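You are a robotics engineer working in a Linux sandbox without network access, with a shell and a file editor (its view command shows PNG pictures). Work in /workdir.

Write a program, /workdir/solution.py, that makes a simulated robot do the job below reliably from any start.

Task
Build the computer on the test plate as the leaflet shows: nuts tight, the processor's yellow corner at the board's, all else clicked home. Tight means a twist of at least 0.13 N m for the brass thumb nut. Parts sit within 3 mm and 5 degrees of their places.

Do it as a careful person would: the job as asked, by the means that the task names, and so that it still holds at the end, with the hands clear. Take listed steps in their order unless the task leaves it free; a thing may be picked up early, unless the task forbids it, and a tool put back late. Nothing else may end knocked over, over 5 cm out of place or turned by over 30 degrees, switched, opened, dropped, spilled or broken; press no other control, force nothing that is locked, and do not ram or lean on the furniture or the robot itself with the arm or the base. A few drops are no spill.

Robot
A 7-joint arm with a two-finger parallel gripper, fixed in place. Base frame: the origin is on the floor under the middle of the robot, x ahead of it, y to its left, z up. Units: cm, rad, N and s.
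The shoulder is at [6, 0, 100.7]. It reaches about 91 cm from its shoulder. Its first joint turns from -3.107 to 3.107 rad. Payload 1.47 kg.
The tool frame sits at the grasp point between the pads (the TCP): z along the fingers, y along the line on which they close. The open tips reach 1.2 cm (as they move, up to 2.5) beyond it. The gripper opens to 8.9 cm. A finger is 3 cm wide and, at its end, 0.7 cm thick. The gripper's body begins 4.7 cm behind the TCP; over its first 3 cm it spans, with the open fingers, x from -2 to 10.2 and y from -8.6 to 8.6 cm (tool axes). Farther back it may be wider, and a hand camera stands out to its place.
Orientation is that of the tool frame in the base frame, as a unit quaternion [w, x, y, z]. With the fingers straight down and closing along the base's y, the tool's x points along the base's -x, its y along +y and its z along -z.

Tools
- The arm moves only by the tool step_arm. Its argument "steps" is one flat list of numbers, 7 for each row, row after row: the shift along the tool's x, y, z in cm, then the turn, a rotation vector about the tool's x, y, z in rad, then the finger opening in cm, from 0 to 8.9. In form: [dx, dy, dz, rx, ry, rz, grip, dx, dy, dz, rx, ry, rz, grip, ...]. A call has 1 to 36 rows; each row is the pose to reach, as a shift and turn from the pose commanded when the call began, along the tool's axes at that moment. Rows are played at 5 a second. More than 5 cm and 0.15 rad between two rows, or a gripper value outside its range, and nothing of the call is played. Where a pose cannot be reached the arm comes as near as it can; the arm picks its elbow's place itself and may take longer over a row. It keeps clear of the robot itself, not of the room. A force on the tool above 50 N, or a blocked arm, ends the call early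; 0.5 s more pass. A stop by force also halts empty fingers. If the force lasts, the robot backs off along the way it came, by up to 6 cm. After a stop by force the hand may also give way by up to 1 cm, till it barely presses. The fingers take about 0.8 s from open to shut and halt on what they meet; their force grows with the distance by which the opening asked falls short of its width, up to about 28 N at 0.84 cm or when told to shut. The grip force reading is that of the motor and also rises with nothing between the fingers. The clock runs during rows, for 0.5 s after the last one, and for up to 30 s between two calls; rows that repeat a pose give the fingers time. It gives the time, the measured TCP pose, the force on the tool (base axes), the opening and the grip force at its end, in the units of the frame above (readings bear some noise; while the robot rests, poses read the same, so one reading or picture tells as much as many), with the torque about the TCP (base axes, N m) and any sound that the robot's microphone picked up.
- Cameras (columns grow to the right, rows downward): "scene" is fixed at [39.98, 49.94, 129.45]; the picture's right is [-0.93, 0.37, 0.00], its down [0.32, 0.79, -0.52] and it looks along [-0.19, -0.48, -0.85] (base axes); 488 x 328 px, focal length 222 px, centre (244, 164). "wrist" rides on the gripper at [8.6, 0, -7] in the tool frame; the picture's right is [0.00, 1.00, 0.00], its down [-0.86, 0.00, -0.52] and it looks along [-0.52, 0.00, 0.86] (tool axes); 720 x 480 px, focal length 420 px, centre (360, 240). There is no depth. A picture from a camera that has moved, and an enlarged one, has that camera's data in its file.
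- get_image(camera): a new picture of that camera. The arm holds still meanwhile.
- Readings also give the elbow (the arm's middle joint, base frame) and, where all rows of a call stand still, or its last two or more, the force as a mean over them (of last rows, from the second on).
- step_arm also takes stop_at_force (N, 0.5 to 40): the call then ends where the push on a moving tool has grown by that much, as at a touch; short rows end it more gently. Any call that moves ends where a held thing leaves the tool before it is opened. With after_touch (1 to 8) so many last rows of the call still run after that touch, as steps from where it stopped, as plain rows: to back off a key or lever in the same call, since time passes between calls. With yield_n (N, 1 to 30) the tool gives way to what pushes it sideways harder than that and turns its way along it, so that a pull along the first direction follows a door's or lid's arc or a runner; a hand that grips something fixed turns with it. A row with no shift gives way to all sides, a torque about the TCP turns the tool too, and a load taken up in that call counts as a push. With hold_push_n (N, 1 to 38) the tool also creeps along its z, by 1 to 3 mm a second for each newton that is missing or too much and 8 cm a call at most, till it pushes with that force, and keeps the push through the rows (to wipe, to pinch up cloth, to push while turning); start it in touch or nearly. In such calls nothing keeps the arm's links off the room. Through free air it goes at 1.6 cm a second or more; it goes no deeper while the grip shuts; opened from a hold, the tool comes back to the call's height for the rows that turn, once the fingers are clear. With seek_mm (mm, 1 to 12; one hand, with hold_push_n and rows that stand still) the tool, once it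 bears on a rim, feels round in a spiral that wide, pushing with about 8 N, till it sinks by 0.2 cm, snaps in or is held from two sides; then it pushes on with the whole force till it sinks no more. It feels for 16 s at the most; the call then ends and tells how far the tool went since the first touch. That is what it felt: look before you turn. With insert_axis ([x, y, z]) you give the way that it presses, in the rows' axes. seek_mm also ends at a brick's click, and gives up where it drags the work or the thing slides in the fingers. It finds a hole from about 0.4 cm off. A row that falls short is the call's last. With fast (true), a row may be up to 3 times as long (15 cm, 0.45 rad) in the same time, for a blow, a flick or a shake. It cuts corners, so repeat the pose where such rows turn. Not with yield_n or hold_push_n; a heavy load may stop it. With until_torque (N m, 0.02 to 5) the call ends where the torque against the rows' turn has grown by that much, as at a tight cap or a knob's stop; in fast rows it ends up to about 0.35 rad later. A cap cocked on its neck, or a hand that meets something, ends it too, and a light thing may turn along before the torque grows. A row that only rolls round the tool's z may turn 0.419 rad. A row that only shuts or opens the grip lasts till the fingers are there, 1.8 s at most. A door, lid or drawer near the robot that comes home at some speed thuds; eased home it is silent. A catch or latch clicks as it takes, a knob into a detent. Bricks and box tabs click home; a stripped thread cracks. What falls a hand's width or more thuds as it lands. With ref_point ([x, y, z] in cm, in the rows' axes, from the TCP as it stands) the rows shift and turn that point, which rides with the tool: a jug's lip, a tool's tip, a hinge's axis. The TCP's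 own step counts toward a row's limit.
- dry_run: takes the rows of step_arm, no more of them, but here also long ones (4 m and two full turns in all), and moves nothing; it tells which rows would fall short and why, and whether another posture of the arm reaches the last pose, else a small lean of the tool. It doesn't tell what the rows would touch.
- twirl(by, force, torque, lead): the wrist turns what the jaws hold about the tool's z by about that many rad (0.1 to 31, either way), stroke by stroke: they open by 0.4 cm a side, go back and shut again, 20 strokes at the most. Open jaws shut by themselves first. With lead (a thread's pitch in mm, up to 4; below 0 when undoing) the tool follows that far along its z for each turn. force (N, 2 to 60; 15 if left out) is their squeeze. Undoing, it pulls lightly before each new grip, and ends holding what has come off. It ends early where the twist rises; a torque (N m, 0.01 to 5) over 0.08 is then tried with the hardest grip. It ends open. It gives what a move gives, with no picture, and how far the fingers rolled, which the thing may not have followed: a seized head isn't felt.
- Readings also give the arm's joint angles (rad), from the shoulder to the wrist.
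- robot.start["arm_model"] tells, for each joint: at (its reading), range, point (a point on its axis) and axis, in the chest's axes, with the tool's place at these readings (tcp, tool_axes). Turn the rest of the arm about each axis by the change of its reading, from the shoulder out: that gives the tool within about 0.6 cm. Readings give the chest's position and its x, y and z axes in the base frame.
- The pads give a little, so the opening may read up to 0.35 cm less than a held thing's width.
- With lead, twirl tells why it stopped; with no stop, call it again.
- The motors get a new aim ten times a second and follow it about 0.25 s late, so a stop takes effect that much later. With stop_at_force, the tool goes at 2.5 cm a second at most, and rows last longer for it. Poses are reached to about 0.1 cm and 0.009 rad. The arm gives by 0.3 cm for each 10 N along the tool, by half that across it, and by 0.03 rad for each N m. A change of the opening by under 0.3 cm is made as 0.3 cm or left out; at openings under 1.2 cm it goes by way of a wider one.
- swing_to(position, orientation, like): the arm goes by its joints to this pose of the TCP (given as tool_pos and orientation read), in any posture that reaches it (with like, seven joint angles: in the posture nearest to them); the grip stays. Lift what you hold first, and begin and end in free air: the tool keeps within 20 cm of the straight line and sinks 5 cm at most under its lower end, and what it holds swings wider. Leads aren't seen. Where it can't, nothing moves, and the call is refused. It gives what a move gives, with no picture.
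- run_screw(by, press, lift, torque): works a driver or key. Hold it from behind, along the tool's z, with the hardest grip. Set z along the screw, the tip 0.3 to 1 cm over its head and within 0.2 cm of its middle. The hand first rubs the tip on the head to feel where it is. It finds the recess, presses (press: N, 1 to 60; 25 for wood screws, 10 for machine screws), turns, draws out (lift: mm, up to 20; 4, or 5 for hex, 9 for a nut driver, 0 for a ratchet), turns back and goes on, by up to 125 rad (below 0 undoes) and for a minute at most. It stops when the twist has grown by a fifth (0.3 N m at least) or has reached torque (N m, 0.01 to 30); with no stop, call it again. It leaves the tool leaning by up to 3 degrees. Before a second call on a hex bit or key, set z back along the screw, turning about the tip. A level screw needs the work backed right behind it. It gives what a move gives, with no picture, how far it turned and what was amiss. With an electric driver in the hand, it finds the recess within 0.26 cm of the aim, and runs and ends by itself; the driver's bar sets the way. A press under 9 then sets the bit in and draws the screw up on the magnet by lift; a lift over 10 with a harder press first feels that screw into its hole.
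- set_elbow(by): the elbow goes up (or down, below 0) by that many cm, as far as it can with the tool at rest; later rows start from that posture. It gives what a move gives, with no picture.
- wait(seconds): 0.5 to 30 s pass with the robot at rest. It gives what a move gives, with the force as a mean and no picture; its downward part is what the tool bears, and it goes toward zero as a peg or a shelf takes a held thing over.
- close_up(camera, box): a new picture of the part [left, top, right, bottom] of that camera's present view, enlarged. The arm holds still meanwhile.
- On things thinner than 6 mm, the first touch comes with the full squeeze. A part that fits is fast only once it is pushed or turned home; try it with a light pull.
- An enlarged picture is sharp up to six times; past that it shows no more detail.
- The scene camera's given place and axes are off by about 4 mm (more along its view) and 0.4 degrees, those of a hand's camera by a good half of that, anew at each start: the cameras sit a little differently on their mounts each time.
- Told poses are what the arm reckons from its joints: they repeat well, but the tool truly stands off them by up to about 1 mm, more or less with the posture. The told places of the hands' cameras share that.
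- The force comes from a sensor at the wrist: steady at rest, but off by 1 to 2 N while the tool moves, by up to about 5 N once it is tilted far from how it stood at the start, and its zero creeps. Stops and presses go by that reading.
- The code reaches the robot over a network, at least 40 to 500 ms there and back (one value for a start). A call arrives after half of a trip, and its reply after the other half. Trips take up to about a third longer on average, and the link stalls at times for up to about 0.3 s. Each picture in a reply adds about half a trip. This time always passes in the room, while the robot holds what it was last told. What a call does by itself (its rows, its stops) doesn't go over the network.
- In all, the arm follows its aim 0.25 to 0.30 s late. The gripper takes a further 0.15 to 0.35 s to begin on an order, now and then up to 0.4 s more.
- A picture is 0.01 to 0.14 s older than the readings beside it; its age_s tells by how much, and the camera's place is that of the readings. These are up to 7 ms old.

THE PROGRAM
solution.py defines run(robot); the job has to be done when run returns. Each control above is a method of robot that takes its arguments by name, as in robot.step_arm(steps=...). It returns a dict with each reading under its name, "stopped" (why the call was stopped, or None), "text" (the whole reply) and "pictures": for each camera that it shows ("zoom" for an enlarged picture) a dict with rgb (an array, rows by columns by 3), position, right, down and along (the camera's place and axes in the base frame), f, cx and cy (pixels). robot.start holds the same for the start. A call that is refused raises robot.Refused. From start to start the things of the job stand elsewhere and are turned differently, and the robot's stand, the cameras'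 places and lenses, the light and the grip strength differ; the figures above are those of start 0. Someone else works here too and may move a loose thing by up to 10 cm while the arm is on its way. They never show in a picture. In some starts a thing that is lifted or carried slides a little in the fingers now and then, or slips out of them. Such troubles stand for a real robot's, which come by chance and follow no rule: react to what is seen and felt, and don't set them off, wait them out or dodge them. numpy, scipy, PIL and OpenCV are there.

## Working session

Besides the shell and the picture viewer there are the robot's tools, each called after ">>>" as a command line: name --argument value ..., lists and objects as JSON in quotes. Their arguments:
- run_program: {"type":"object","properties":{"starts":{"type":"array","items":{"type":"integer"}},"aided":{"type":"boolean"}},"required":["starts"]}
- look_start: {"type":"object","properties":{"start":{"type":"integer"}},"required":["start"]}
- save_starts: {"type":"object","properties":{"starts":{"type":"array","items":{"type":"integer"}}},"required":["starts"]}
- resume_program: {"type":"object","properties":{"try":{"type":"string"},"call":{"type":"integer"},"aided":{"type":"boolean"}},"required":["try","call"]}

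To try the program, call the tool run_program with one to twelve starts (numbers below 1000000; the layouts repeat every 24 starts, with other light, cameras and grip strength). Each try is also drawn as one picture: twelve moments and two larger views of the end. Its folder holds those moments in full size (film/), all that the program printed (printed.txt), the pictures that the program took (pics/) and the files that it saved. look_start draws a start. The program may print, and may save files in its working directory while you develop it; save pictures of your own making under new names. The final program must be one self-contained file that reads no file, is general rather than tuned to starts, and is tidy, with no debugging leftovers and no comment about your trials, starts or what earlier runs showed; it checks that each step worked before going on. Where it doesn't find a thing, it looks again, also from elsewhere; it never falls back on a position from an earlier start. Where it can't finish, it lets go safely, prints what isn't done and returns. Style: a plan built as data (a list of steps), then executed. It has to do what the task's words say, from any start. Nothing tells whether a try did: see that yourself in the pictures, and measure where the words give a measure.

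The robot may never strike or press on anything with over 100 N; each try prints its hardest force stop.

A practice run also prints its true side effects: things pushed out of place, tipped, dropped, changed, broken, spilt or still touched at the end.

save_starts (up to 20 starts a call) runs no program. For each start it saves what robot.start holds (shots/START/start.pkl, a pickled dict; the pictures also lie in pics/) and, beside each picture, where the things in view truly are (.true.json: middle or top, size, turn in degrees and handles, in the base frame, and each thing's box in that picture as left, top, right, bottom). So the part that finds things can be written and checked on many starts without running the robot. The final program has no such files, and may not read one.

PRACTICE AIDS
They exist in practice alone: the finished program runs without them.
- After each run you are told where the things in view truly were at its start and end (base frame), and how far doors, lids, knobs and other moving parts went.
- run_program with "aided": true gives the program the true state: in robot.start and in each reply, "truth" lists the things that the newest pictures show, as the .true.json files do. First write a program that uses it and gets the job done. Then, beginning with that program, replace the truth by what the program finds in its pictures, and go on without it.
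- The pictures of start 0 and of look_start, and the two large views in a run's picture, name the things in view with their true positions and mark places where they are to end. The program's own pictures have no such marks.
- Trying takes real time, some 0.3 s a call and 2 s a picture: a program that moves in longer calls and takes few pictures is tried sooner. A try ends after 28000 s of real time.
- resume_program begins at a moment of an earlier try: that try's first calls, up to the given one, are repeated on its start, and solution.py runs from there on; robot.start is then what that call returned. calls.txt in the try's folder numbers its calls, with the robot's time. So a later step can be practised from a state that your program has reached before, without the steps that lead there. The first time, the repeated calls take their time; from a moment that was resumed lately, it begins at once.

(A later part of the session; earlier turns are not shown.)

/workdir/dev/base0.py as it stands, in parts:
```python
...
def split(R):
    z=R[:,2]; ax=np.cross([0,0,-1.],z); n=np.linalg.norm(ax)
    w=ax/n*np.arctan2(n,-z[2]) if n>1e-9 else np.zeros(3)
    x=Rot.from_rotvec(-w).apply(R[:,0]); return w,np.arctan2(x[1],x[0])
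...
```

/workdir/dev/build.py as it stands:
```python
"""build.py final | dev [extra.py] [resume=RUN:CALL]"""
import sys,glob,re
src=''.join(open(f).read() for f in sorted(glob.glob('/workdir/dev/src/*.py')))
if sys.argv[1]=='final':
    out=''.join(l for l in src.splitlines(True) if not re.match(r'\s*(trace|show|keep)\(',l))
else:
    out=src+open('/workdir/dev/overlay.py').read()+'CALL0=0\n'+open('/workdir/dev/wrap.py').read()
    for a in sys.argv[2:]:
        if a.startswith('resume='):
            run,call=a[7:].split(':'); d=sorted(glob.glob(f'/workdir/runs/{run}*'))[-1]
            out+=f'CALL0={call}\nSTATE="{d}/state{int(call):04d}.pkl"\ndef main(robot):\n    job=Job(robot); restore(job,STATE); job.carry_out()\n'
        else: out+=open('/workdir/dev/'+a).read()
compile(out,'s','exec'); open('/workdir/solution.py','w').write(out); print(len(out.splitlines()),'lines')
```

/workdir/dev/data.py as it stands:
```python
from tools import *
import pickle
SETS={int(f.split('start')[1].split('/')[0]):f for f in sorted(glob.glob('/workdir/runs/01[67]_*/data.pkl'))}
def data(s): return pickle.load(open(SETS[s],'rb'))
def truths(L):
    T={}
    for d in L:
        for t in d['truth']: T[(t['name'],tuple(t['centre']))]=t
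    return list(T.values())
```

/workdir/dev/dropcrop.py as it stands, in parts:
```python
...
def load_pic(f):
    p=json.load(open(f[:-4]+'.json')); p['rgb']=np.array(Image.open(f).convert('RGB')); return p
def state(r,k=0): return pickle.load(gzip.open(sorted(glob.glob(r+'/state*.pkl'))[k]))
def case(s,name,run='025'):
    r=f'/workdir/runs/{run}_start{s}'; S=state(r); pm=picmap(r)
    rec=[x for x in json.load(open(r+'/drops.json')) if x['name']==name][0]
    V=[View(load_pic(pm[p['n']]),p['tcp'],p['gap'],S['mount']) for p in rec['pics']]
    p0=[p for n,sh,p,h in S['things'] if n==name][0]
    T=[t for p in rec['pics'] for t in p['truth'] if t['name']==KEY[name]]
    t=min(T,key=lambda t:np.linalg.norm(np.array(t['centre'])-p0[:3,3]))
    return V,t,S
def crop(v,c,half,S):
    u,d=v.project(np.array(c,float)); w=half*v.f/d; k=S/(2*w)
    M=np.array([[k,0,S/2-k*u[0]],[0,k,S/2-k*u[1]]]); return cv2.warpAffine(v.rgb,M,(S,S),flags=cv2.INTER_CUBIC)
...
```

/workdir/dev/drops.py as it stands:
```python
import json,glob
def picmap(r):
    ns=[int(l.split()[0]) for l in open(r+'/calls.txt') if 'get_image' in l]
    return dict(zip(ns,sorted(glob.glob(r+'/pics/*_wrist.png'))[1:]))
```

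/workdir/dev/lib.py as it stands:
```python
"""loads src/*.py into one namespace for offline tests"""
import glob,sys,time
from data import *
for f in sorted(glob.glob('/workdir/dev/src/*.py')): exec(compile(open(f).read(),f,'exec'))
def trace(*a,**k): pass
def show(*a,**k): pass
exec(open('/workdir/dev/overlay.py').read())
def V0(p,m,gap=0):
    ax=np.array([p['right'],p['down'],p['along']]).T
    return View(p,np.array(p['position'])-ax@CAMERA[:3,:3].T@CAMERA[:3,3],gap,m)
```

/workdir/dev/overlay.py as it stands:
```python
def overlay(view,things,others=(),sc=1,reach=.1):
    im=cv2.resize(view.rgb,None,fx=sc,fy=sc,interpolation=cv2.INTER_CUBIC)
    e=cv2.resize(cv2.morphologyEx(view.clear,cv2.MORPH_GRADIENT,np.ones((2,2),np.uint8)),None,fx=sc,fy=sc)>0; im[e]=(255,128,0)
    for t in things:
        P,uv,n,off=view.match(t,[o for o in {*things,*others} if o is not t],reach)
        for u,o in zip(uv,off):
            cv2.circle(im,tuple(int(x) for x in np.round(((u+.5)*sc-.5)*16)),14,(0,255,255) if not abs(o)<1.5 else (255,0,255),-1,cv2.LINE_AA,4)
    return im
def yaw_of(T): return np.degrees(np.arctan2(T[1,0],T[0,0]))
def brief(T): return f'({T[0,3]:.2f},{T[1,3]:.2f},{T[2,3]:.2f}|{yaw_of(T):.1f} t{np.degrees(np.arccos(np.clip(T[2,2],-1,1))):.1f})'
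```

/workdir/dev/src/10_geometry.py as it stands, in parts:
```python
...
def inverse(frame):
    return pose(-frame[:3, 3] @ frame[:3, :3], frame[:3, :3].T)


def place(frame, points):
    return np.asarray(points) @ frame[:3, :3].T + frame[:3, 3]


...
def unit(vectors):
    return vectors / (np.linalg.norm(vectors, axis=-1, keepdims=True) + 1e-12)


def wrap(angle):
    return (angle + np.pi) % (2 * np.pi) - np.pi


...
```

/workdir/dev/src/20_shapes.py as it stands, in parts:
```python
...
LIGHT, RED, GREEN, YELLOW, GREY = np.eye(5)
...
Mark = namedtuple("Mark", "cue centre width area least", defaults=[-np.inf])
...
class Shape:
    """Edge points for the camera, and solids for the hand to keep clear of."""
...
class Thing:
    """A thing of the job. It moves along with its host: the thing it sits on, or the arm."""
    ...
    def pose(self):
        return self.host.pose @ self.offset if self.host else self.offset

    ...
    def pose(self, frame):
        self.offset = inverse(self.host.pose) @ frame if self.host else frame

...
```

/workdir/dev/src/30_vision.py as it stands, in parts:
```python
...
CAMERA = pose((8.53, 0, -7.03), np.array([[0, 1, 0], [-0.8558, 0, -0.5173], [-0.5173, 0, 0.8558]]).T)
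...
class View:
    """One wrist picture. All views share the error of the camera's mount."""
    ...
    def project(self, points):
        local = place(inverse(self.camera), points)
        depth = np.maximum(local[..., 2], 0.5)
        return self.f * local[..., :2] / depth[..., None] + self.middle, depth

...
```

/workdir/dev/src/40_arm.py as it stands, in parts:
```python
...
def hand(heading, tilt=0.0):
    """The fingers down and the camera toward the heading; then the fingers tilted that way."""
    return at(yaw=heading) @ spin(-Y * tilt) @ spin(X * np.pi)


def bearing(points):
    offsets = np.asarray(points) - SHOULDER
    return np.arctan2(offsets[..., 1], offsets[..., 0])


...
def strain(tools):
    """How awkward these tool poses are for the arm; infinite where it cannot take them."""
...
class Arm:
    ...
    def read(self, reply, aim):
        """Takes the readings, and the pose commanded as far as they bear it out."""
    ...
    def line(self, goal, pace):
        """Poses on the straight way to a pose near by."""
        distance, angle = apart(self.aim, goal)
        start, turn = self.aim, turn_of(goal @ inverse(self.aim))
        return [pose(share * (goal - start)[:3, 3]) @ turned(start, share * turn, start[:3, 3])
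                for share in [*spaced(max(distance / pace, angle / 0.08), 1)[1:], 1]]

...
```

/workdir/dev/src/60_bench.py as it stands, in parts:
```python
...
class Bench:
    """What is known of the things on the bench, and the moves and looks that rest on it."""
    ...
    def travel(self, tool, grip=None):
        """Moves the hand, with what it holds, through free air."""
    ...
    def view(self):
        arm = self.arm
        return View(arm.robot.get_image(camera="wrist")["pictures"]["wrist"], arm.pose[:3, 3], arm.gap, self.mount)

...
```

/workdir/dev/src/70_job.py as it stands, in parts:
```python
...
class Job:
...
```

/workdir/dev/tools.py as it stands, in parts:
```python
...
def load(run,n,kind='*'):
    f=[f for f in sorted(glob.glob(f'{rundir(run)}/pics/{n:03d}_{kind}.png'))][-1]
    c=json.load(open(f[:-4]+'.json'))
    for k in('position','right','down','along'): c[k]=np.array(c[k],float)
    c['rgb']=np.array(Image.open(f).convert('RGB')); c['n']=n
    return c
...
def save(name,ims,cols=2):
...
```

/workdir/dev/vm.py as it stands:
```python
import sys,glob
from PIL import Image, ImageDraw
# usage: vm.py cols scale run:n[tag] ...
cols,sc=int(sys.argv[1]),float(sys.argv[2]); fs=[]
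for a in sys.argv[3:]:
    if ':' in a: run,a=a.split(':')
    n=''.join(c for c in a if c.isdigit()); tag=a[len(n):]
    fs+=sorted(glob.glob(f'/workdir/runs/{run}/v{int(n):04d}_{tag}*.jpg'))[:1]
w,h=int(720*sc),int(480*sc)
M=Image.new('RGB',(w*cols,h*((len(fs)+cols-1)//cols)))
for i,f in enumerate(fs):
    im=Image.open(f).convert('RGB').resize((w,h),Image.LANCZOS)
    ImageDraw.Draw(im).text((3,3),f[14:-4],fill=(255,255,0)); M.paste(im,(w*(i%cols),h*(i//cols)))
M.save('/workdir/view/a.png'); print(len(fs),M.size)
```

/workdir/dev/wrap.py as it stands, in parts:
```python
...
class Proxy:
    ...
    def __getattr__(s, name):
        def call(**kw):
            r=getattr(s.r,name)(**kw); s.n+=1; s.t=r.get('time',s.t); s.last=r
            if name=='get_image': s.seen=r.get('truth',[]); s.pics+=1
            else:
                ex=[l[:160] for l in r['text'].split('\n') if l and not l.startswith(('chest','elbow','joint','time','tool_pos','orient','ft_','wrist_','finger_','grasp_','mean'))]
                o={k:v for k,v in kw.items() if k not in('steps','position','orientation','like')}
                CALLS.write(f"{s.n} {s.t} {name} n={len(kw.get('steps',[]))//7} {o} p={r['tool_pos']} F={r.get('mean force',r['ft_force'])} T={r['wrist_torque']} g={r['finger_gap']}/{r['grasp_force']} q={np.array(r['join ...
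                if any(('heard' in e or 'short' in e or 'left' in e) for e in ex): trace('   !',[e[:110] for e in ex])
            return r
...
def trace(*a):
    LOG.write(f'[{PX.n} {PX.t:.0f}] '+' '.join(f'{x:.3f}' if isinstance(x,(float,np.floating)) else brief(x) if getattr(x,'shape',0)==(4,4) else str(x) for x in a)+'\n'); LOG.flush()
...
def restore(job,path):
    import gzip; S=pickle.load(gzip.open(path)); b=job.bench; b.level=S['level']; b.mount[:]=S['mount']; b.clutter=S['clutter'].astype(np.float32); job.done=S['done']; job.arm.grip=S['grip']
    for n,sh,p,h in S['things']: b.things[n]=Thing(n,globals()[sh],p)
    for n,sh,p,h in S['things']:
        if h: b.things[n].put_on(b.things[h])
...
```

View /workdir/view/a.png

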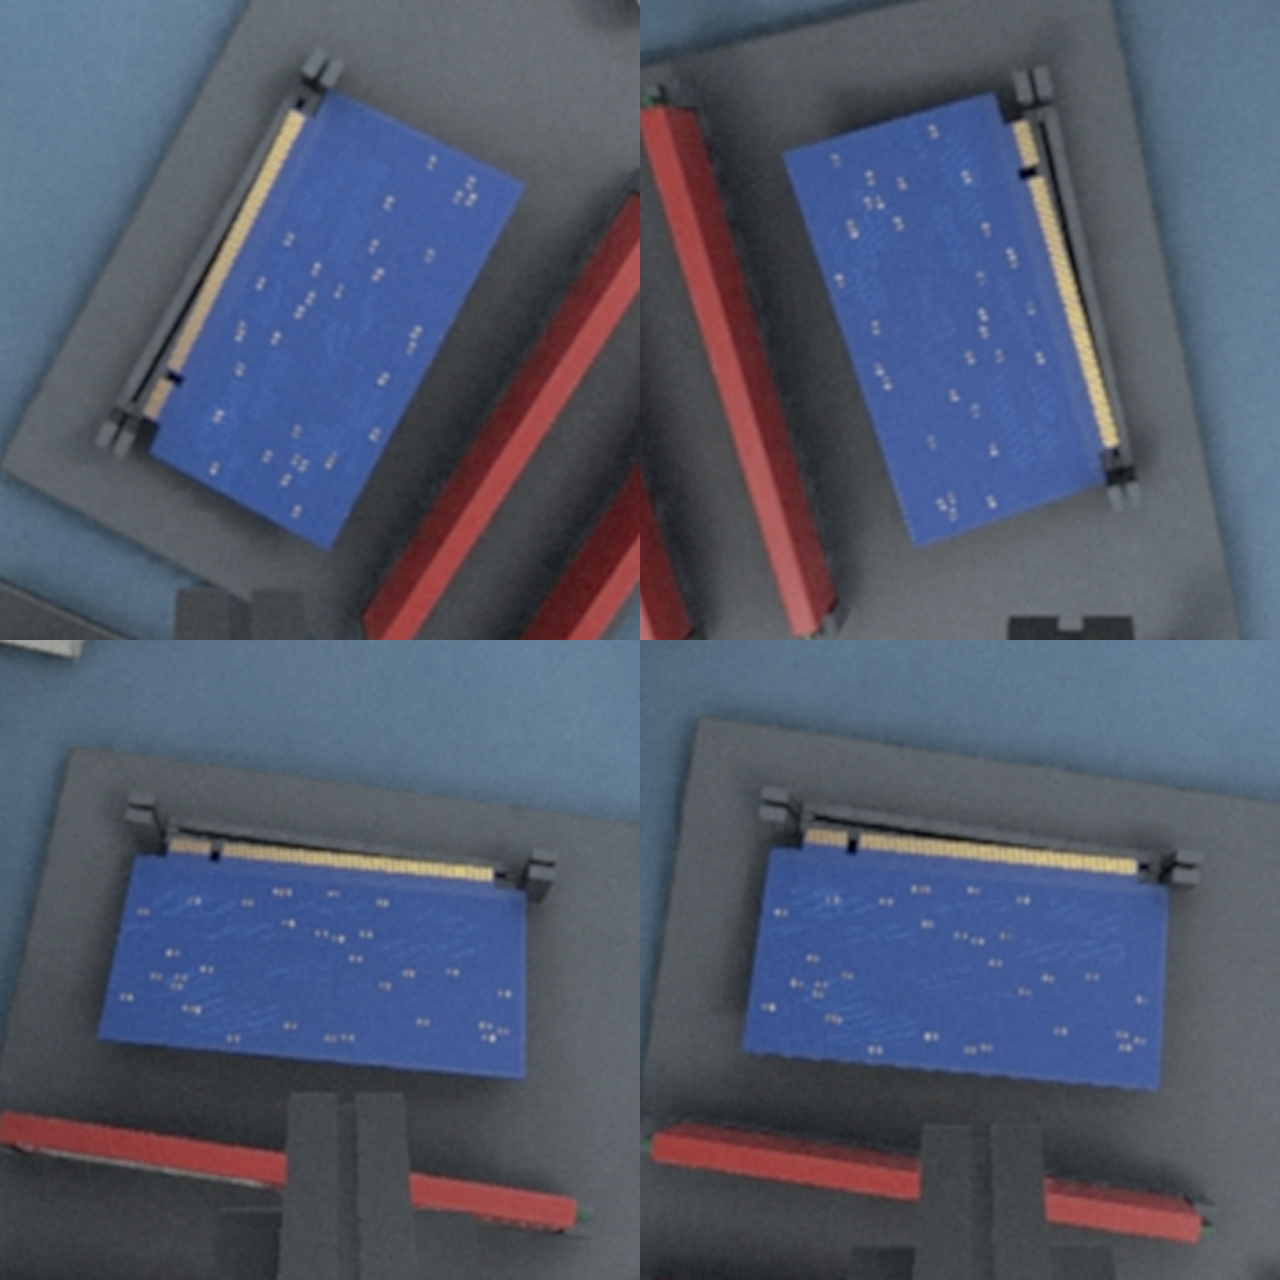

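```bash
cd /workdir/dev; grep STATE ../runs/024_start2/log.txt | tail -3; grep STATE ../runs/025_start11/log.txt ../runs/025_start18/log.txt ../runs/025_start9/log.txt
cat > x5.py <<'E'
def oblique(b,point,distance,roll,tilt):
    frame=hand(bearing(point)+roll,tilt)
    tool=pose(point-place(frame@CAMERA,distance*unit(Z-0.15*Y)))@frame
    if not np.isfinite(strain(tool)): trace('skip',roll,tilt); return False
    b.travel(tool,grip=0); return True
def zoom(b,point,half):
    v=b.view(); u,d=v.project(np.array(point)); w=half*v.f/d
    box=[max(0,u[0]-1.5*w),max(0,u[1]-w),min(720,u[0]+1.5*w),min(480,u[1]+w)]
    z=b.arm.robot.close_up(camera='wrist',box=[int(x) for x in box])['pictures']['zoom']
    REC.append(dict(pic=z,full=dict(rgb=v.rgb,told=v.told,f=v.f,middle=v.middle),mount=b.mount,point=point,truth=PX.seen)); pickle.dump(REC,open('zooms.pkl','wb'))
REC=[]
def main(robot):
    job=Job(robot); restore(job,STATE); b=job.bench; h=b.things['parts holder']
    for p,half,vs in [((-3.2,-1,0.5),10,[(30,0,.55),(26,0,-.2),(28,1.57,-.1)]),((7.8,0,.5),8,[(26,0,.55),(24,1.57,-.2),(24,-1.57,-.2)])]:
        for d,roll,tilt in vs:
            if oblique(b,place(h.pose,p),d,roll,tilt): zoom(b,place(h.pose,p),half)
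E
python3 - <<'E'
import re
s=open('/workdir/dev/wrap.py').read()
s=s.replace("if name=='get_image': s.seen","if name in('get_image','close_up'): s.seen")
open('/workdir/dev/wrap.py','w').write(s)
E
```

```text
[656 1422] STATE 656 12
[724 1547] STATE 724 13
[753 1602] STATE 753 14
../runs/025_start11/log.txt:[101 197] STATE 101 1
../runs/025_start11/log.txt:[412 655] STATE 412 1
../runs/025_start18/log.txt:[96 200] STATE 96 1
../runs/025_start18/log.txt:[401 663] STATE 401 1
../runs/025_start9/log.txt:[99 184] STATE 99 1
../runs/025_start9/log.txt:[410 572] STATE 410 1
```

```bash
cd /workdir/dev; python3 build.py dev resume=024_start2:753 x5.py
```

```text
1634 lines
```

>>> resume_program --try "024_start2" --call 753 --aided true

```text
start 2: the program ran to its end; ended at 1584 s after 0 calls; force stops 0; side effects: none; picture: runs/027_start2/film.png
truly, at the start (base frame, cm): test plate middle [59.1, 32.8, 75.5], turned 90.0 degrees; motherboard middle [55.8, 62.1, 78.1], turned -87.0 degrees; processor middle [57.3, -0.9, 76.0], turned -98.0 degrees; brass thumb nut middle [51.3, 48.3, 75.0], turned -34.0 degrees; brass thumb nut middle [36.6, 22.4, 75.0], turned -13.0 degrees; brass thumb nut middle [41.8, 37.3, 75.0], turned 62.0 degrees; brass thumb nut middle [42.2, 30.1, 75.0], turned 20.0 degrees; coin cell middle [63.3, -1.7, 76.0], turned -98.0 degrees; heat sink middle [46.2, -2.6, 75.5], turned -68.0 degrees; processor fan middle [40.9, 9.2, 74.7], turned 13.0 degrees; red memory module middle [58.1, 10.1, 76.4], turned -98.0 degrees; red memory module middle [62.1, 9.5, 76.4], turned -98.0 degrees; yellow power module middle [63.9, -7.0, 75.0], turned -98.0 degrees; purple licence dongle middle [68.9, -2.5, 76.9], turned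 -98.0 degrees; blue graphics card middle [69.9, 8.5, 77.7], turned 172.0 degrees; parts holder middle [63.8, 6.1, 75.3], turned -98.0 degrees
truly, at the end (base frame, cm): test plate middle [59.0, 32.7, 75.5], turned 90.0 degrees; motherboard middle [59.0, 32.8, 77.6], turned 90.0 degrees; brass thumb nut middle [50.5, 42.3, 77.2], turned 92.0 degrees; brass thumb nut middle [50.5, 23.3, 77.2], turned 127.0 degrees; coin cell middle [60.3, 38.8, 76.8], turned -13.0 degrees; heat sink middle [57.0, 33.3, 78.5], turned 90.0 degrees; processor fan middle [57.0, 33.3, 80.4], turned 0.0 degrees; red memory module middle [65.8, 32.8, 78.0], turned 90.0 degrees; red memory module middle [63.3, 32.8, 78.0], turned 90.0 degrees; yellow power module middle [57.5, 42.0, 78.2], turned 90.0 degrees; purple licence dongle middle [54.3, 39.0, 78.7], turned 90.0 degrees; blue graphics card middle [57.8, 26.0, 79.3], turned 90.0 degrees; parts holder middle [63.8, 6.1, 75.3], turned -98.0 degrees; leaflet middle [84.0, 41.7, 87.3], turned -93.0 degrees; board rest middle [55.8, 62.1, 75.2], turned -87.0 degrees; sensor pack middle [55.5, -14.7, 75.1], turned -88.0 degrees
; b.level=S['level']; b.mount[:]=S['mount']; b.clutter=S['clutter'].astype(np.float32); job.done=S['done']; job.arm.grip=S['grip']
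                               ~~~~~~~~~^^^^^^
    binary_file = GzipFile(filename, gz_mode, compresslevel)
    fileobj = self.myfileobj = builtins.open(filename, mode or 'rb')
                               ~~~~~~~~~~~~~^^^^^^^^^^^^^^^^^^^^^^^^
FileNotFoundError: [Errno 2] No such file or directory: '/workdir/runs/024_start23/state0753.pkl'

end 0
```

```bash
cd /workdir/dev; sed -i "s#d=sorted(glob.glob(f'/workdir/runs/{run}\*'))\[-1\]#d=f'/workdir/runs/{run}'#" build.py; python3 build.py dev resume=024_start2:753 x5.py
```

```text
1634 lines
```

>>> resume_program --try "024_start2" --call 753 --aided true

```text
start 2: the program ran to its end; ended at 1619 s after 30 calls; force stops 0; side effects: none; picture: runs/028_start2/film.png
truly, at the start (base frame, cm): test plate middle [59.1, 32.8, 75.5], turned 90.0 degrees; motherboard middle [55.8, 62.1, 78.1], turned -87.0 degrees; processor middle [57.3, -0.9, 76.0], turned -98.0 degrees; brass thumb nut middle [51.3, 48.3, 75.0], turned -34.0 degrees; brass thumb nut middle [36.6, 22.4, 75.0], turned -13.0 degrees; brass thumb nut middle [41.8, 37.3, 75.0], turned 62.0 degrees; brass thumb nut middle [42.2, 30.1, 75.0], turned 20.0 degrees; coin cell middle [63.3, -1.7, 76.0], turned -98.0 degrees; heat sink middle [46.2, -2.6, 75.5], turned -68.0 degrees; processor fan middle [40.9, 9.2, 74.7], turned 13.0 degrees; red memory module middle [58.1, 10.1, 76.4], turned -98.0 degrees; red memory module middle [62.1, 9.5, 76.4], turned -98.0 degrees; yellow power module middle [63.9, -7.0, 75.0], turned -98.0 degrees; purple licence dongle middle [68.9, -2.5, 76.9], turned -98.0 degrees; blue graphics card middle [69.9, 8.5, 77.7], turned 172.0 degrees; parts holder middle [63.8, 6.1, 75.3], turned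 -98.0 degrees
truly, at the end (base frame, cm): test plate middle [59.0, 32.7, 75.5], turned 90.0 degrees; motherboard middle [59.0, 32.8, 77.6], turned 90.0 degrees; brass thumb nut middle [67.5, 23.2, 77.2], turned 75.0 degrees; brass thumb nut middle [50.5, 23.3, 77.2], turned 127.0 degrees; heat sink middle [57.0, 33.3, 78.5], turned 90.0 degrees; processor fan middle [57.0, 33.3, 80.4], turned 0.0 degrees; red memory module middle [65.8, 32.8, 78.0], turned 90.0 degrees; red memory module middle [63.3, 32.8, 78.0], turned 90.0 degrees; yellow power module middle [57.5, 42.0, 78.2], turned 90.0 degrees; blue graphics card middle [57.8, 26.0, 79.3], turned 90.0 degrees; bulb pack middle [62.2, -14.7, 75.0], turned -92.0 degrees; encoder middle [68.9, -14.7, 75.2], turned -85.0 degrees; sensor pack middle [55.5, -14.7, 75.1], turned -88.0 degrees; parts holder middle [63.8, 6.1, 75.3], turned -98.0 degrees; fuse pack middle [48.8, -14.7, 74.9], turned -94.0 degrees; spares box inner wall middle [54.6, -23.3, 74.1], turned to 0.0 degrees (shut 90.0, open 0.0)
truly, parts that move: spares box inner wall turns from 90 (shut) to 0 (open) degrees: 0 at the start, 0 to 0 on the way, 0 at the end; spares box wall top turns from 90 (shut) to 0 (open) degrees: -0 at the start, -0 to -0 on the way, -0 at the end
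end 1618.6
```

```bash
cd /workdir/dev; cat > t_a.py <<'E'
from lib import *
from PIL import Image
R=pickle.load(open('/workdir/runs/028_start2/zooms.pkl','rb'))
ims=[cv2.resize(r['pic']['rgb'],(720,480)) for r in R]; print([r['pic']['rgb'].shape for r in R])
while len(ims)<6: ims.append(ims[0]*0)
Image.fromarray((255*np.clip(np.vstack([np.hstack(ims[k:k+2]) for k in (0,2,4)])/170,0,1)**.85).astype(np.uint8)).save('/workdir/view/a.png')
E
python3 t_a.py
```

```text
[(480, 720, 3), (480, 720, 3), (480, 720, 3), (480, 720, 3), (480, 720, 3), (480, 720, 3)]
```

View /workdir/view/a.png

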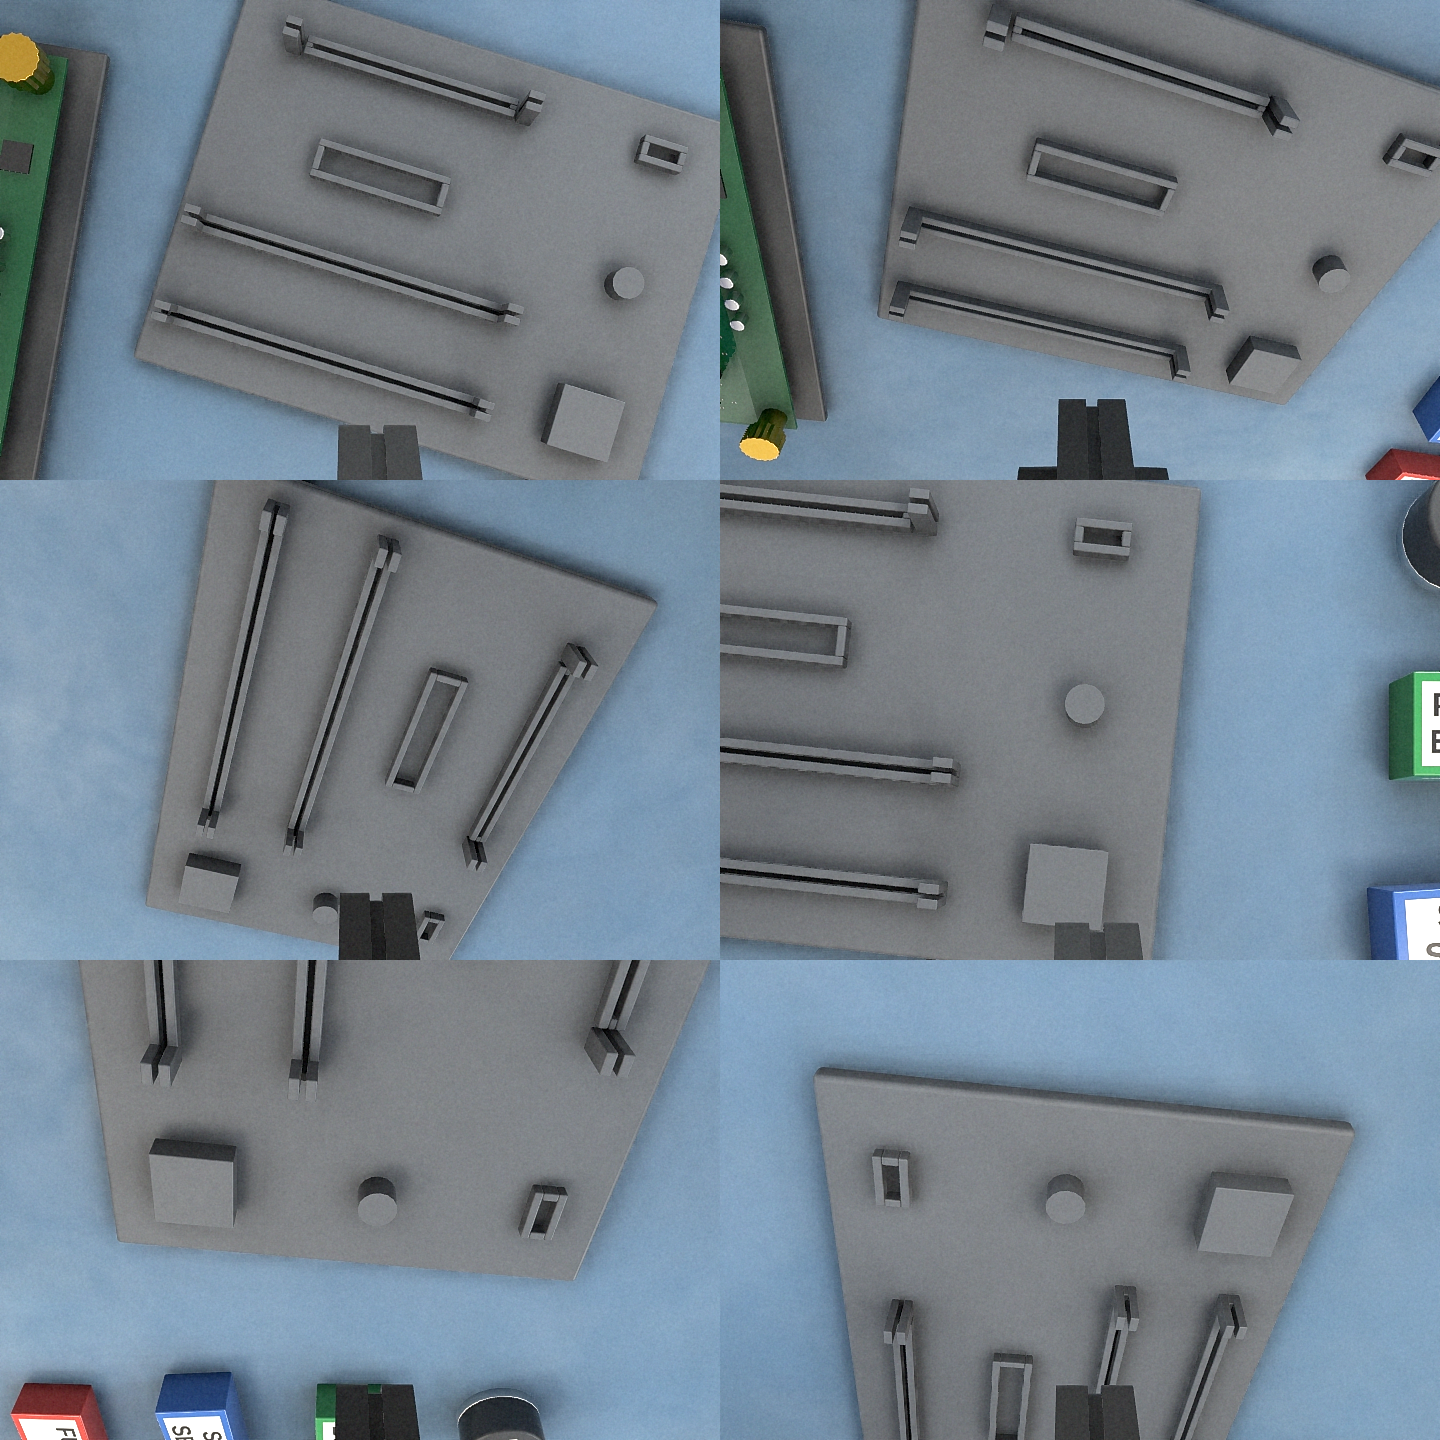

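```bash
cd /workdir/dev; cat > t_a.py <<'E'
from dropcrop import *
R=pickle.load(open('/workdir/runs/028_start2/zooms.pkl','rb'))
S=state('/workdir/runs/024_start2',-1); H=[p for n,sh,p,h in S['things'] if n=='parts holder'][0]
V=[V0(r['pic'],r['mount']) for r in R]
def tri(V,obs,H):
    A=np.zeros((3,3)); b=np.zeros(3)
    for k,u,v in obs:
        c=V[k].camera; d=unit(c[:3,:3]@np.r_[(np.array([u,v])-V[k].middle)/V[k].f,1]); P=np.eye(3)-np.outer(d,d); A+=P; b+=P@c[:3,3]
    return place(inverse(H),np.linalg.solve(A,b)).round(2)
for n,o in dict(cardp=[(0,535,102),(1,566,125),(3,203,23),(4,614,104),(2,478,382)],cardm=[(0,293,26),(1,275,37),(2,585,182)],ramp=[(0,514,314),(1,499,311),(3,223,292),(4,303,127)],ramm=[(0,191,214),(1,188,237),(2,389,81)],dong=[(0,662,151),(3,383,57),(4,541,258),(5,172,222)],mod=[(0,381,175),(1,382,178),(2,427,254)],bar=[(0,310,46),(1,295,28)],cell=[(0,627,282),(1,614,277),(3,365,224),(4,377,248),(5,345,245)],cpu=[(3,347,405),(4,193,232),(5,521,259)]).items(): print(n,tri(V,o,H))
s=Shape(.5,Mark(RED,(0,0,0),1,1))
for y in (-6.2,-2.2):
    s.box(None,-3.2,y,(0,.6),14,.7)
    for x in (-6.7,6.7): s.box(None,-3.2+x,y,(0,1.6),.7,.75)
s.box(None,-3.2,6.2,(0,.6),10,.7)
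for x in (-5.1,5.1): s.box(None,-3.2+x,6.2,(0,2.1),.7,.85)
s.box(None,-3.2,1.8,(0,.5),5.7,1.65); s.box(None,7.8,6.2,(0,.9),1.85,1.1); s.box(None,7.8,-5.5,(0,1),2.4,2.4)
def wire(v,shape,T,sc=1):
    im=cv2.resize(v.rgb,None,fx=sc,fy=sc,interpolation=cv2.INTER_CUBIC)
    for so in shape.solids:
        if len(so)!=8: continue
        u=(v.project(place(T,so))[0]+.5)*sc-.5
        for i in range(8):
            for b in (1,2,4):
                if i&b==0: cv2.line(im,tuple(np.int32(u[i]*16)),tuple(np.int32(u[i|b]*16)),(255,0,0),1,cv2.LINE_AA,4)
    return im
ims=[wire(V[k],s,H) for k in (1,2,4,5)]
Image.fromarray((255*np.clip(np.vstack([np.hstack(ims[k:k+2]) for k in (0,2)])/170,0,1)**.85).astype(np.uint8)).save('/workdir/view/a.png')
E
python3 t_a.py
```

```text
cardp [1.98 6.38 1.4 ]
cardm [-8.34  6.32  1.48]
ramp [ 3.6  -2.11  1.4 ]
ramm [-9.93 -2.05  1.6 ]
dong [7.89 6.33 0.41]
mod [-3.2   2.    0.24]
bar [-7.66  6.35  0.37]
cell [7.87 0.62 0.73]
cpu [ 7.9  -5.41  0.7 ]
```

View /workdir/view/a.png

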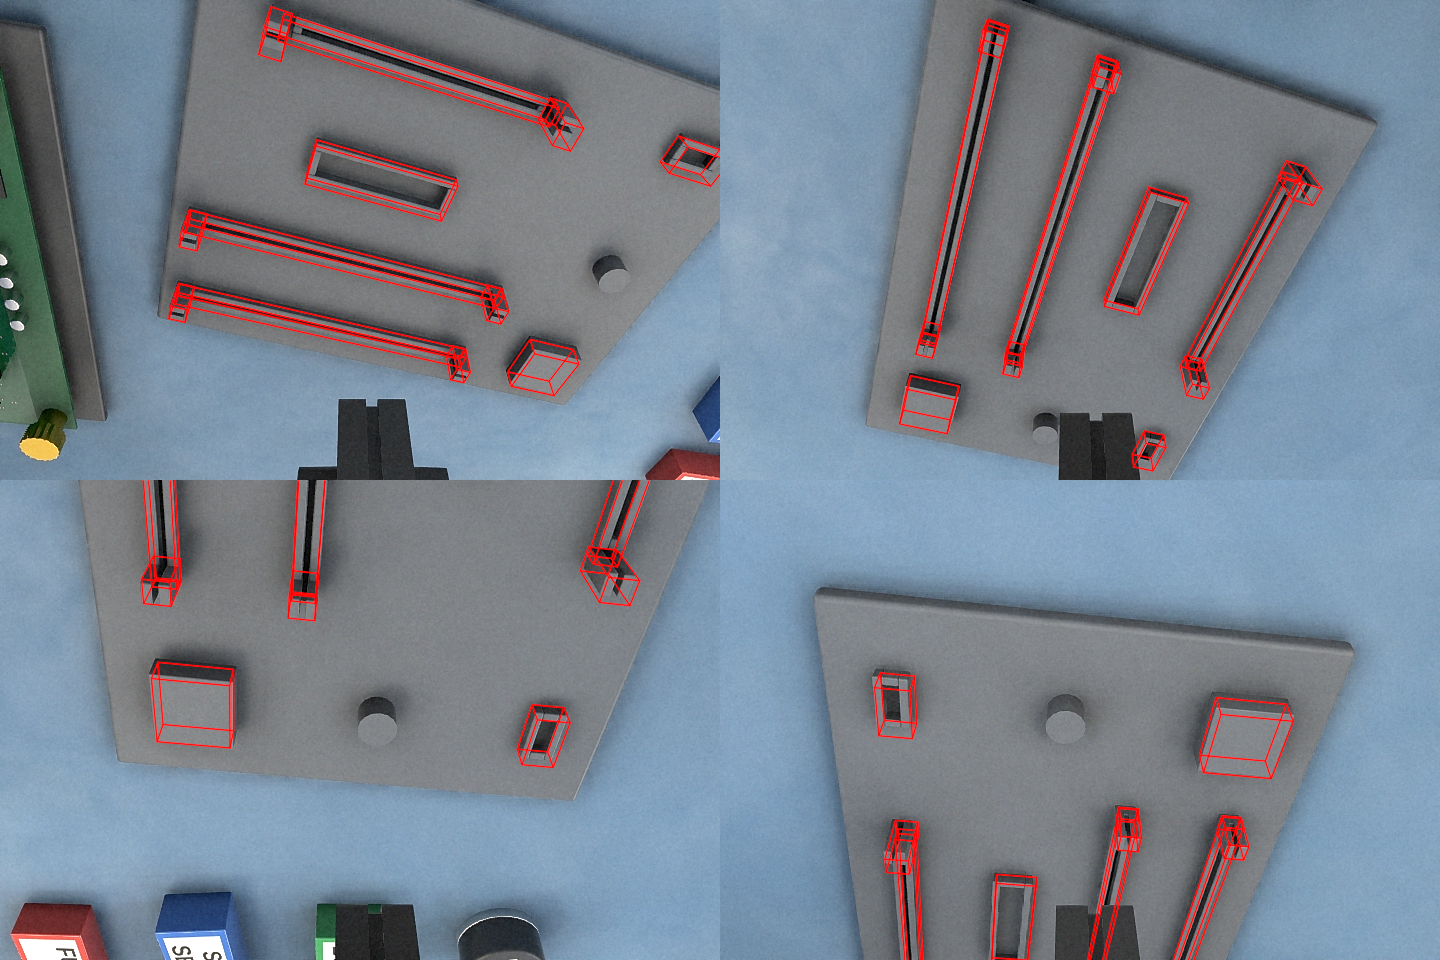

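```bash
cd /workdir/dev; cat >> dropcrop.py <<'E'
def runview(r,n,mount=None):
    r='/workdir/runs/'+r if '/' not in r else r
    L=[l for l in open(r+'/mycalls.txt') if int(l.split()[0])<n][-1]
    tcp=eval(L.split(' p=')[1].split(']')[0]+']'); gap=float(L.split(' g=')[1].split('/')[0])
    return View(load_pic(picmap(r)[n]),tcp,gap,state(r)['mount'] if mount is None else mount)
def bench_of(S):
    b=Bench(object()); b.level=S['level']; b.mount[:]=S['mount']; b.clutter=S['clutter'].astype(np.float32)
    for n,sh,p,h in S['things']: b.things[n]=Thing(n,globals()[sh],p)
    return b
def out(ims,cols,gamma=.8):
    while len(ims)%cols: ims.append(ims[0]*0)
    Image.fromarray((255*(np.vstack([np.hstack(ims[k:k+cols]) for k in range(0,len(ims),cols)])/255)**gamma).astype(np.uint8)).save('/workdir/view/a.png')
E
cat > t_a.py <<'E'
from dropcrop import *
ims=[]
for s,n,run,h in [(9,'dongle','025',2.8),(10,'dongle','026',2.8),(11,'coin cell','025',1.6),(10,'coin cell','026',1.6),(9,'coin cell','025',1.6),(11,'first nut','025',1.8)]:
    V,t,S=case(s,n,run); ims+=[crop(v,t['centre'],h,220) for v in V[-3:]]
out(ims,6)
E
python3 t_a.py
```

```text
(no output)
```

View /workdir/view/a.png

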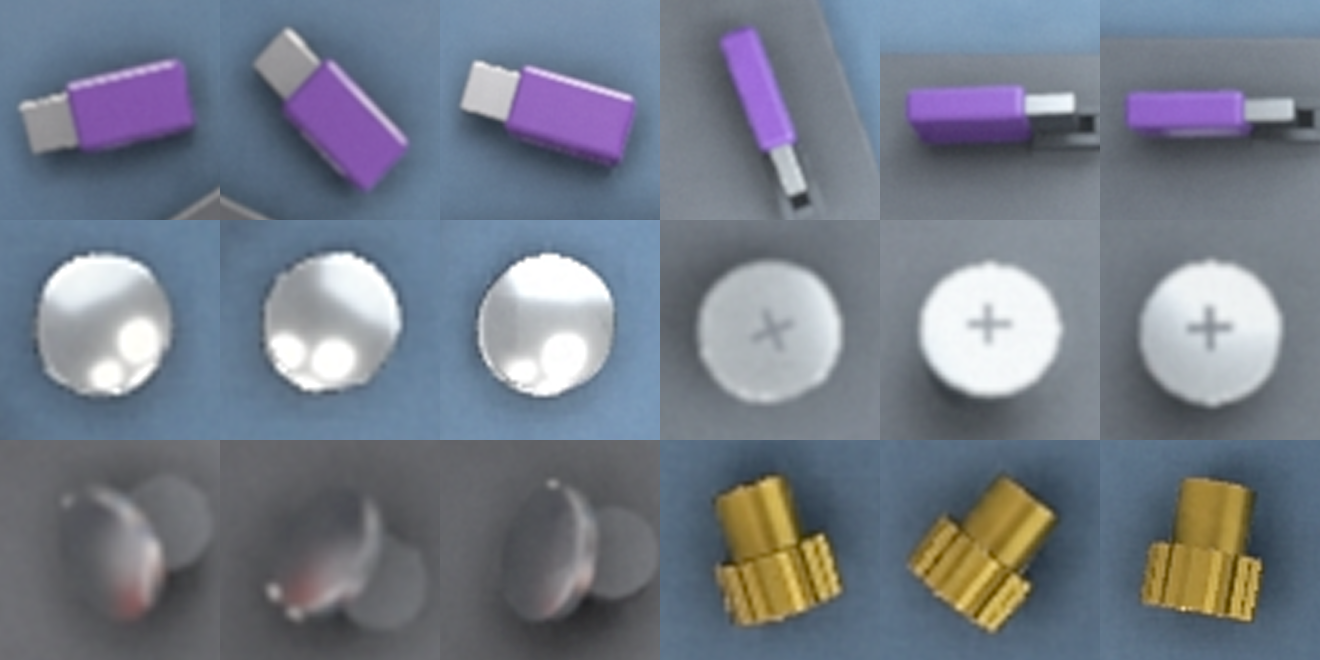

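```bash
cd /workdir/runs; cat 024_start{2,7,17,23}/log.txt | grep SEATED | cut -d' ' -f4- | sort | cut -c1-100; cat 024_start{2,7,17,23,1,3,8,18}/log.txt | grep -E "\] (refit|confirm)" | awk '{n=$3; i=4; while($i !~ /^-?[0-9]/){n=n" "$i;i++}; gsub(/first|second|third|fourth/,"",n); a[n]=a[n]" "substr($i,2,3)} END{for(k in a) print k": "a[k]}' | sort | cut -c1-330
```

```text
board [ 0.03 -0.03  0.11] [-0.  0. -0.]
board [ 0.05 -0.05  0.13] [-0. -0.  0.]
board [ 0.08 -0.07  0.09] [ 0. -0. -0.]
board [-0.05 -0.06  0.1 ] [ 0.  0. -0.]
board [-0.07  0.08  0.12] [0. 0. 0.]
coin cell 0.984 [ 0.   -0.01  0.01] [ 0. -0.  0.] 1
coin cell 1.000 [ 0.   -0.01  0.  ] [-0. -0.  0.] 1
coin cell 1.000 [-0. -0.  0.] [ 0. -0.  0.] 1
coin cell 1.000 [-0.01 -0.01  0.  ] [ 0.   -0.    0.01] 1
dongle 0.944 [-0.02 -0.02 -0.  ] [-0. -0.  0.] 6
dongle 0.950 [-0.06  0.06 -0.  ] [ 0.   -0.   -0.01] 6
dongle 0.961 [ 0.05 -0.01  0.  ] [ 0.    0.   -0.02] 6
dongle 0.963 [ 0.05 -0.01 -0.  ] [ 0.    0.   -0.06] 6
fan 0.436 [ 0.12 -0.14 -0.  ] [-0.   -0.   -0.03] 3
fan 0.475 [-0.06 -0.01  0.  ] [-0. -0.  0.] 3
fan 0.550 [-0.04 -0.02 -0.  ] [ 0.    0.   -0.06] 3
fan 0.577 [-0.04 -0.01 -0.  ] [-0.    0.   -0.07] 3
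first memory module 0.966 [-0.02 -0.01 -0.  ] [0.   0.   0.01] 5
first memory module 0.969 [ 0.01 -0.   -0.  ] [ 0. -0. -0.] 5
first memory module 0.992 [-0.   -0.01 -0.  ] [-0.  0.  0.] 5
first memory module 0.999 [ 0.01 -0.    0.  ] [-0. -0. -0.] 5
first nut 0.796 [-0.09 -0.06  0.01] [0.   0.   0.05] 0
first nut 0.830 [-0.09 -0.08  0.  ] [-0.   -0.   -0.07] 0
first nut 0.836 [0.02 0.07 0.01] [-0.   -0.    0.05] 0
first nut 0.840 [-0.05 -0.03  0.  ] [ 0. -0.  0.] 0
fourth nut 0.811 [-0.07 -0.09  0.01] [-0.   -0.   -0.11] 0
fourth nut 0.820 [-0.02  0.05  0.  ] [-0.   -0.    0.01] 0
fourth nut 0.823 [ 0.06 -0.11  0.  ] [ 0.   -0.   -0.03] 0
fourth nut 0.873 [-0.11  0.    0.01] [-0.   -0.    0.03] 0
graphics card 0.676 [-0.01  0.02  0.  ] [-0.    0.    0.01] 8
graphics card 0.738 [-0.02  0.   -0.  ] [0.   0.   0.01] 8
graphics card 0.876 [-0.01 -0.02 -0.  ] [-0.  0.  0.] 8
graphics card 0.888 [-0.01  0.   -0.  ] [-0. -0.  0.] 8
heat sink 0.573 [ 0.03 -0.   -0.01] [-0. -0.  0.] 2
heat sink 0.618 [-0.01  0.01 -0.  ] [-0.   -0.    0.01] 2
heat sink 0.623 [ 0.01  0.01 -0.  ] [-0. -0.  0.] 2
heat sink 0.636 [-0.02  0.02 -0.01] [-0.    0.    0.01] 2
power module 0.659 [-0.07  0.    0.01] [ 0.   -0.    0.11] 7
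power module 0.707 [-0.07  0.02  0.  ] [0.   0.   0.01] 7
power module 0.771 [-0.05 -0.   -0.  ] [-0.    0.   -0.01] 7
power module 0.778 [-0.05  0.06  0.  ] [-0.  0.  0.] 7
processor 0.820 [-0.05  0.03  0.  ] [-0. -0. -0.] 0
processor 0.852 [-0.06  0.04  0.  ] [-0.   -0.   -0.01] 0
processor 0.906 [0.05 0.01 0.  ] [-0.    0.   -0.01] 0
processor 0.937 [ 0.05 -0.01 -0.  ] [ 0.  0. -0.] 0
second memory module 0.919 [ 0.01  0.02 -0.  ] [ 0. -0.  0.] 4
second memory module 0.968 [ 0.01  0.   -0.  ] [ 0. -0.  0.] 4
second memory module 0.968 [-0.02 -0.01  0.  ] [0.   0.   0.01] 4
second memory module 0.974 [-0.   -0.01 -0.  ] [-0.  0.  0.] 4
second nut 0.753 [0.02 0.03 0.  ] [-0.    0.    0.07] 0
second nut 0.835 [-0.08 -0.05  0.01] [-0.   -0.   -0.09] 0
second nut 0.859 [-0.08 -0.1   0.01] [-0.   -0.   -0.04] 0
second nut 0.869 [-0.09 -0.07  0.  ] [ 0.   -0.    0.08] 0
third nut 0.792 [ 0.08 -0.09  0.  ] [-0.    0.    0.05] 0
third nut 0.851 [ 0.09 -0.03  0.  ] [-0.   -0.   -0.02] 0
third nut 0.854 [-0.14 -0.03  0.01] [-0.   -0.    0.03] 0
third nut 0.885 [-0.01  0.03  0.01] [-0.   -0.    0.08] 0
confirm motherboard:  .81 .86 .87 .94 .94 .90 .91 .91 .89 .92 .89 .92 .96 .97 .96 .87 .91 .92 .95 .96 .96 .86 .88 .87 .89 .89 .83 .83 .85 .80 .92 .94 .93 .80 .78 .83 .87 .90 .93 .98 .00 .98 .96 .95 .89 .96 .94 .95 .92 .92 .63 .93 .91 .90 .90 .86 .87 .93 .92 .95 .88 .90 .81 .79 .86 .69 .77 .81 .72 .93 .94 .83 .63 .64 .61 .93 .94 
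refit  memory module:  .77 .98 .96 .79 .96 .96 .75 .96 .96 .75 .95 .96 .00 .95 .97 .00 .95 .99 .75 .99 .91 .00 .98 .99
refit  nut:  .84 .90 .79 .82 .85 .85 .83 .86 .79 .79 .82 .82 .77 .88 .83 .79 .74 .75 .79 .88 .88 .80 .88 .82 .82 .88 .83 .80 .87 .86 .80 .89 .85 .82 .84 .87 .77 .84 .84 .80 .88 .83 .80 .78 .85 .80 .89 .81 .78 .85 .86 .80 .79 .79 .78 .88 .00 .22 .36 .41 .34 .40 .30 .83 .87 .01 .88 .85 .82 .89 .88 .81 .90 .84 .84 .79 .81 .79 .76 .
refit coin cell:  .00 .98 .00 .99 .88 .98 .98 .98 .00 .96 .00 .00
refit dongle:  .99 .00 .96 .97 .85 .94 .98 .00 .95 .97 .98 .96
refit fan:  .67 .81 .55 .69 .84 .47 .56 .80 .43 .63 .80 .57
refit graphics card:  .77 .86 .88 .67 .74 .67 .72 .88 .73 .73 .83 .87
refit heat sink:  .74 .75 .62 .71 .67 .57 .42 .57 .63 .64 .70 .61
refit motherboard:  .84 .89 .90 .88 .94 .89 .87 .88 .88 .86 .95 .88 .90 .84 .90 .87 .90 .90 .89 .94 .89 .87 .83 .88
refit power module:  .73 .72 .81 .78 .77 .73 .71 .65 .74 .74 .76 .56 .77 .74 .72 .70 .75 .64 .76 .66 .70
refit processor:  .93 .92 .93 .86 .88 .82 .91 .89 .85 .93 .90 .90
refit test plate:  .81 .77 .85 .69 .89 .71 .88 .76 .80 .76 .85 .72 .82 .67 .85 .72
refit:  .69 .75 .70 .55 .72 .70 .46 .31 .26 .66 .34 .51 .42 .32 .46 .26 .25 .23 .25 .69 .69 .71 .73
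```

```bash
cd /workdir/runs; grep -E "refit (heat sink|fan) 0.[45]" 024_start*/log.txt | cut -c1-70
```

```text
024_start17/log.txt:[426 934] refit heat sink 0.422
024_start17/log.txt:[431 942] refit heat sink 0.576
024_start17/log.txt:[457 995] refit fan 0.569
024_start17/log.txt:[482 1048] refit fan 0.436
024_start2/log.txt:[570 1256] refit fan 0.550
024_start23/log.txt:[584 1213] refit fan 0.577
024_start7/log.txt:[522 1105] refit heat sink 0.573
024_start7/log.txt:[553 1161] refit fan 0.475
```

```bash
cd /workdir/dev; python3 vm.py 2 1 024_start17:426r 431r 457r 482r
```

```text
4 (1440, 960)
```

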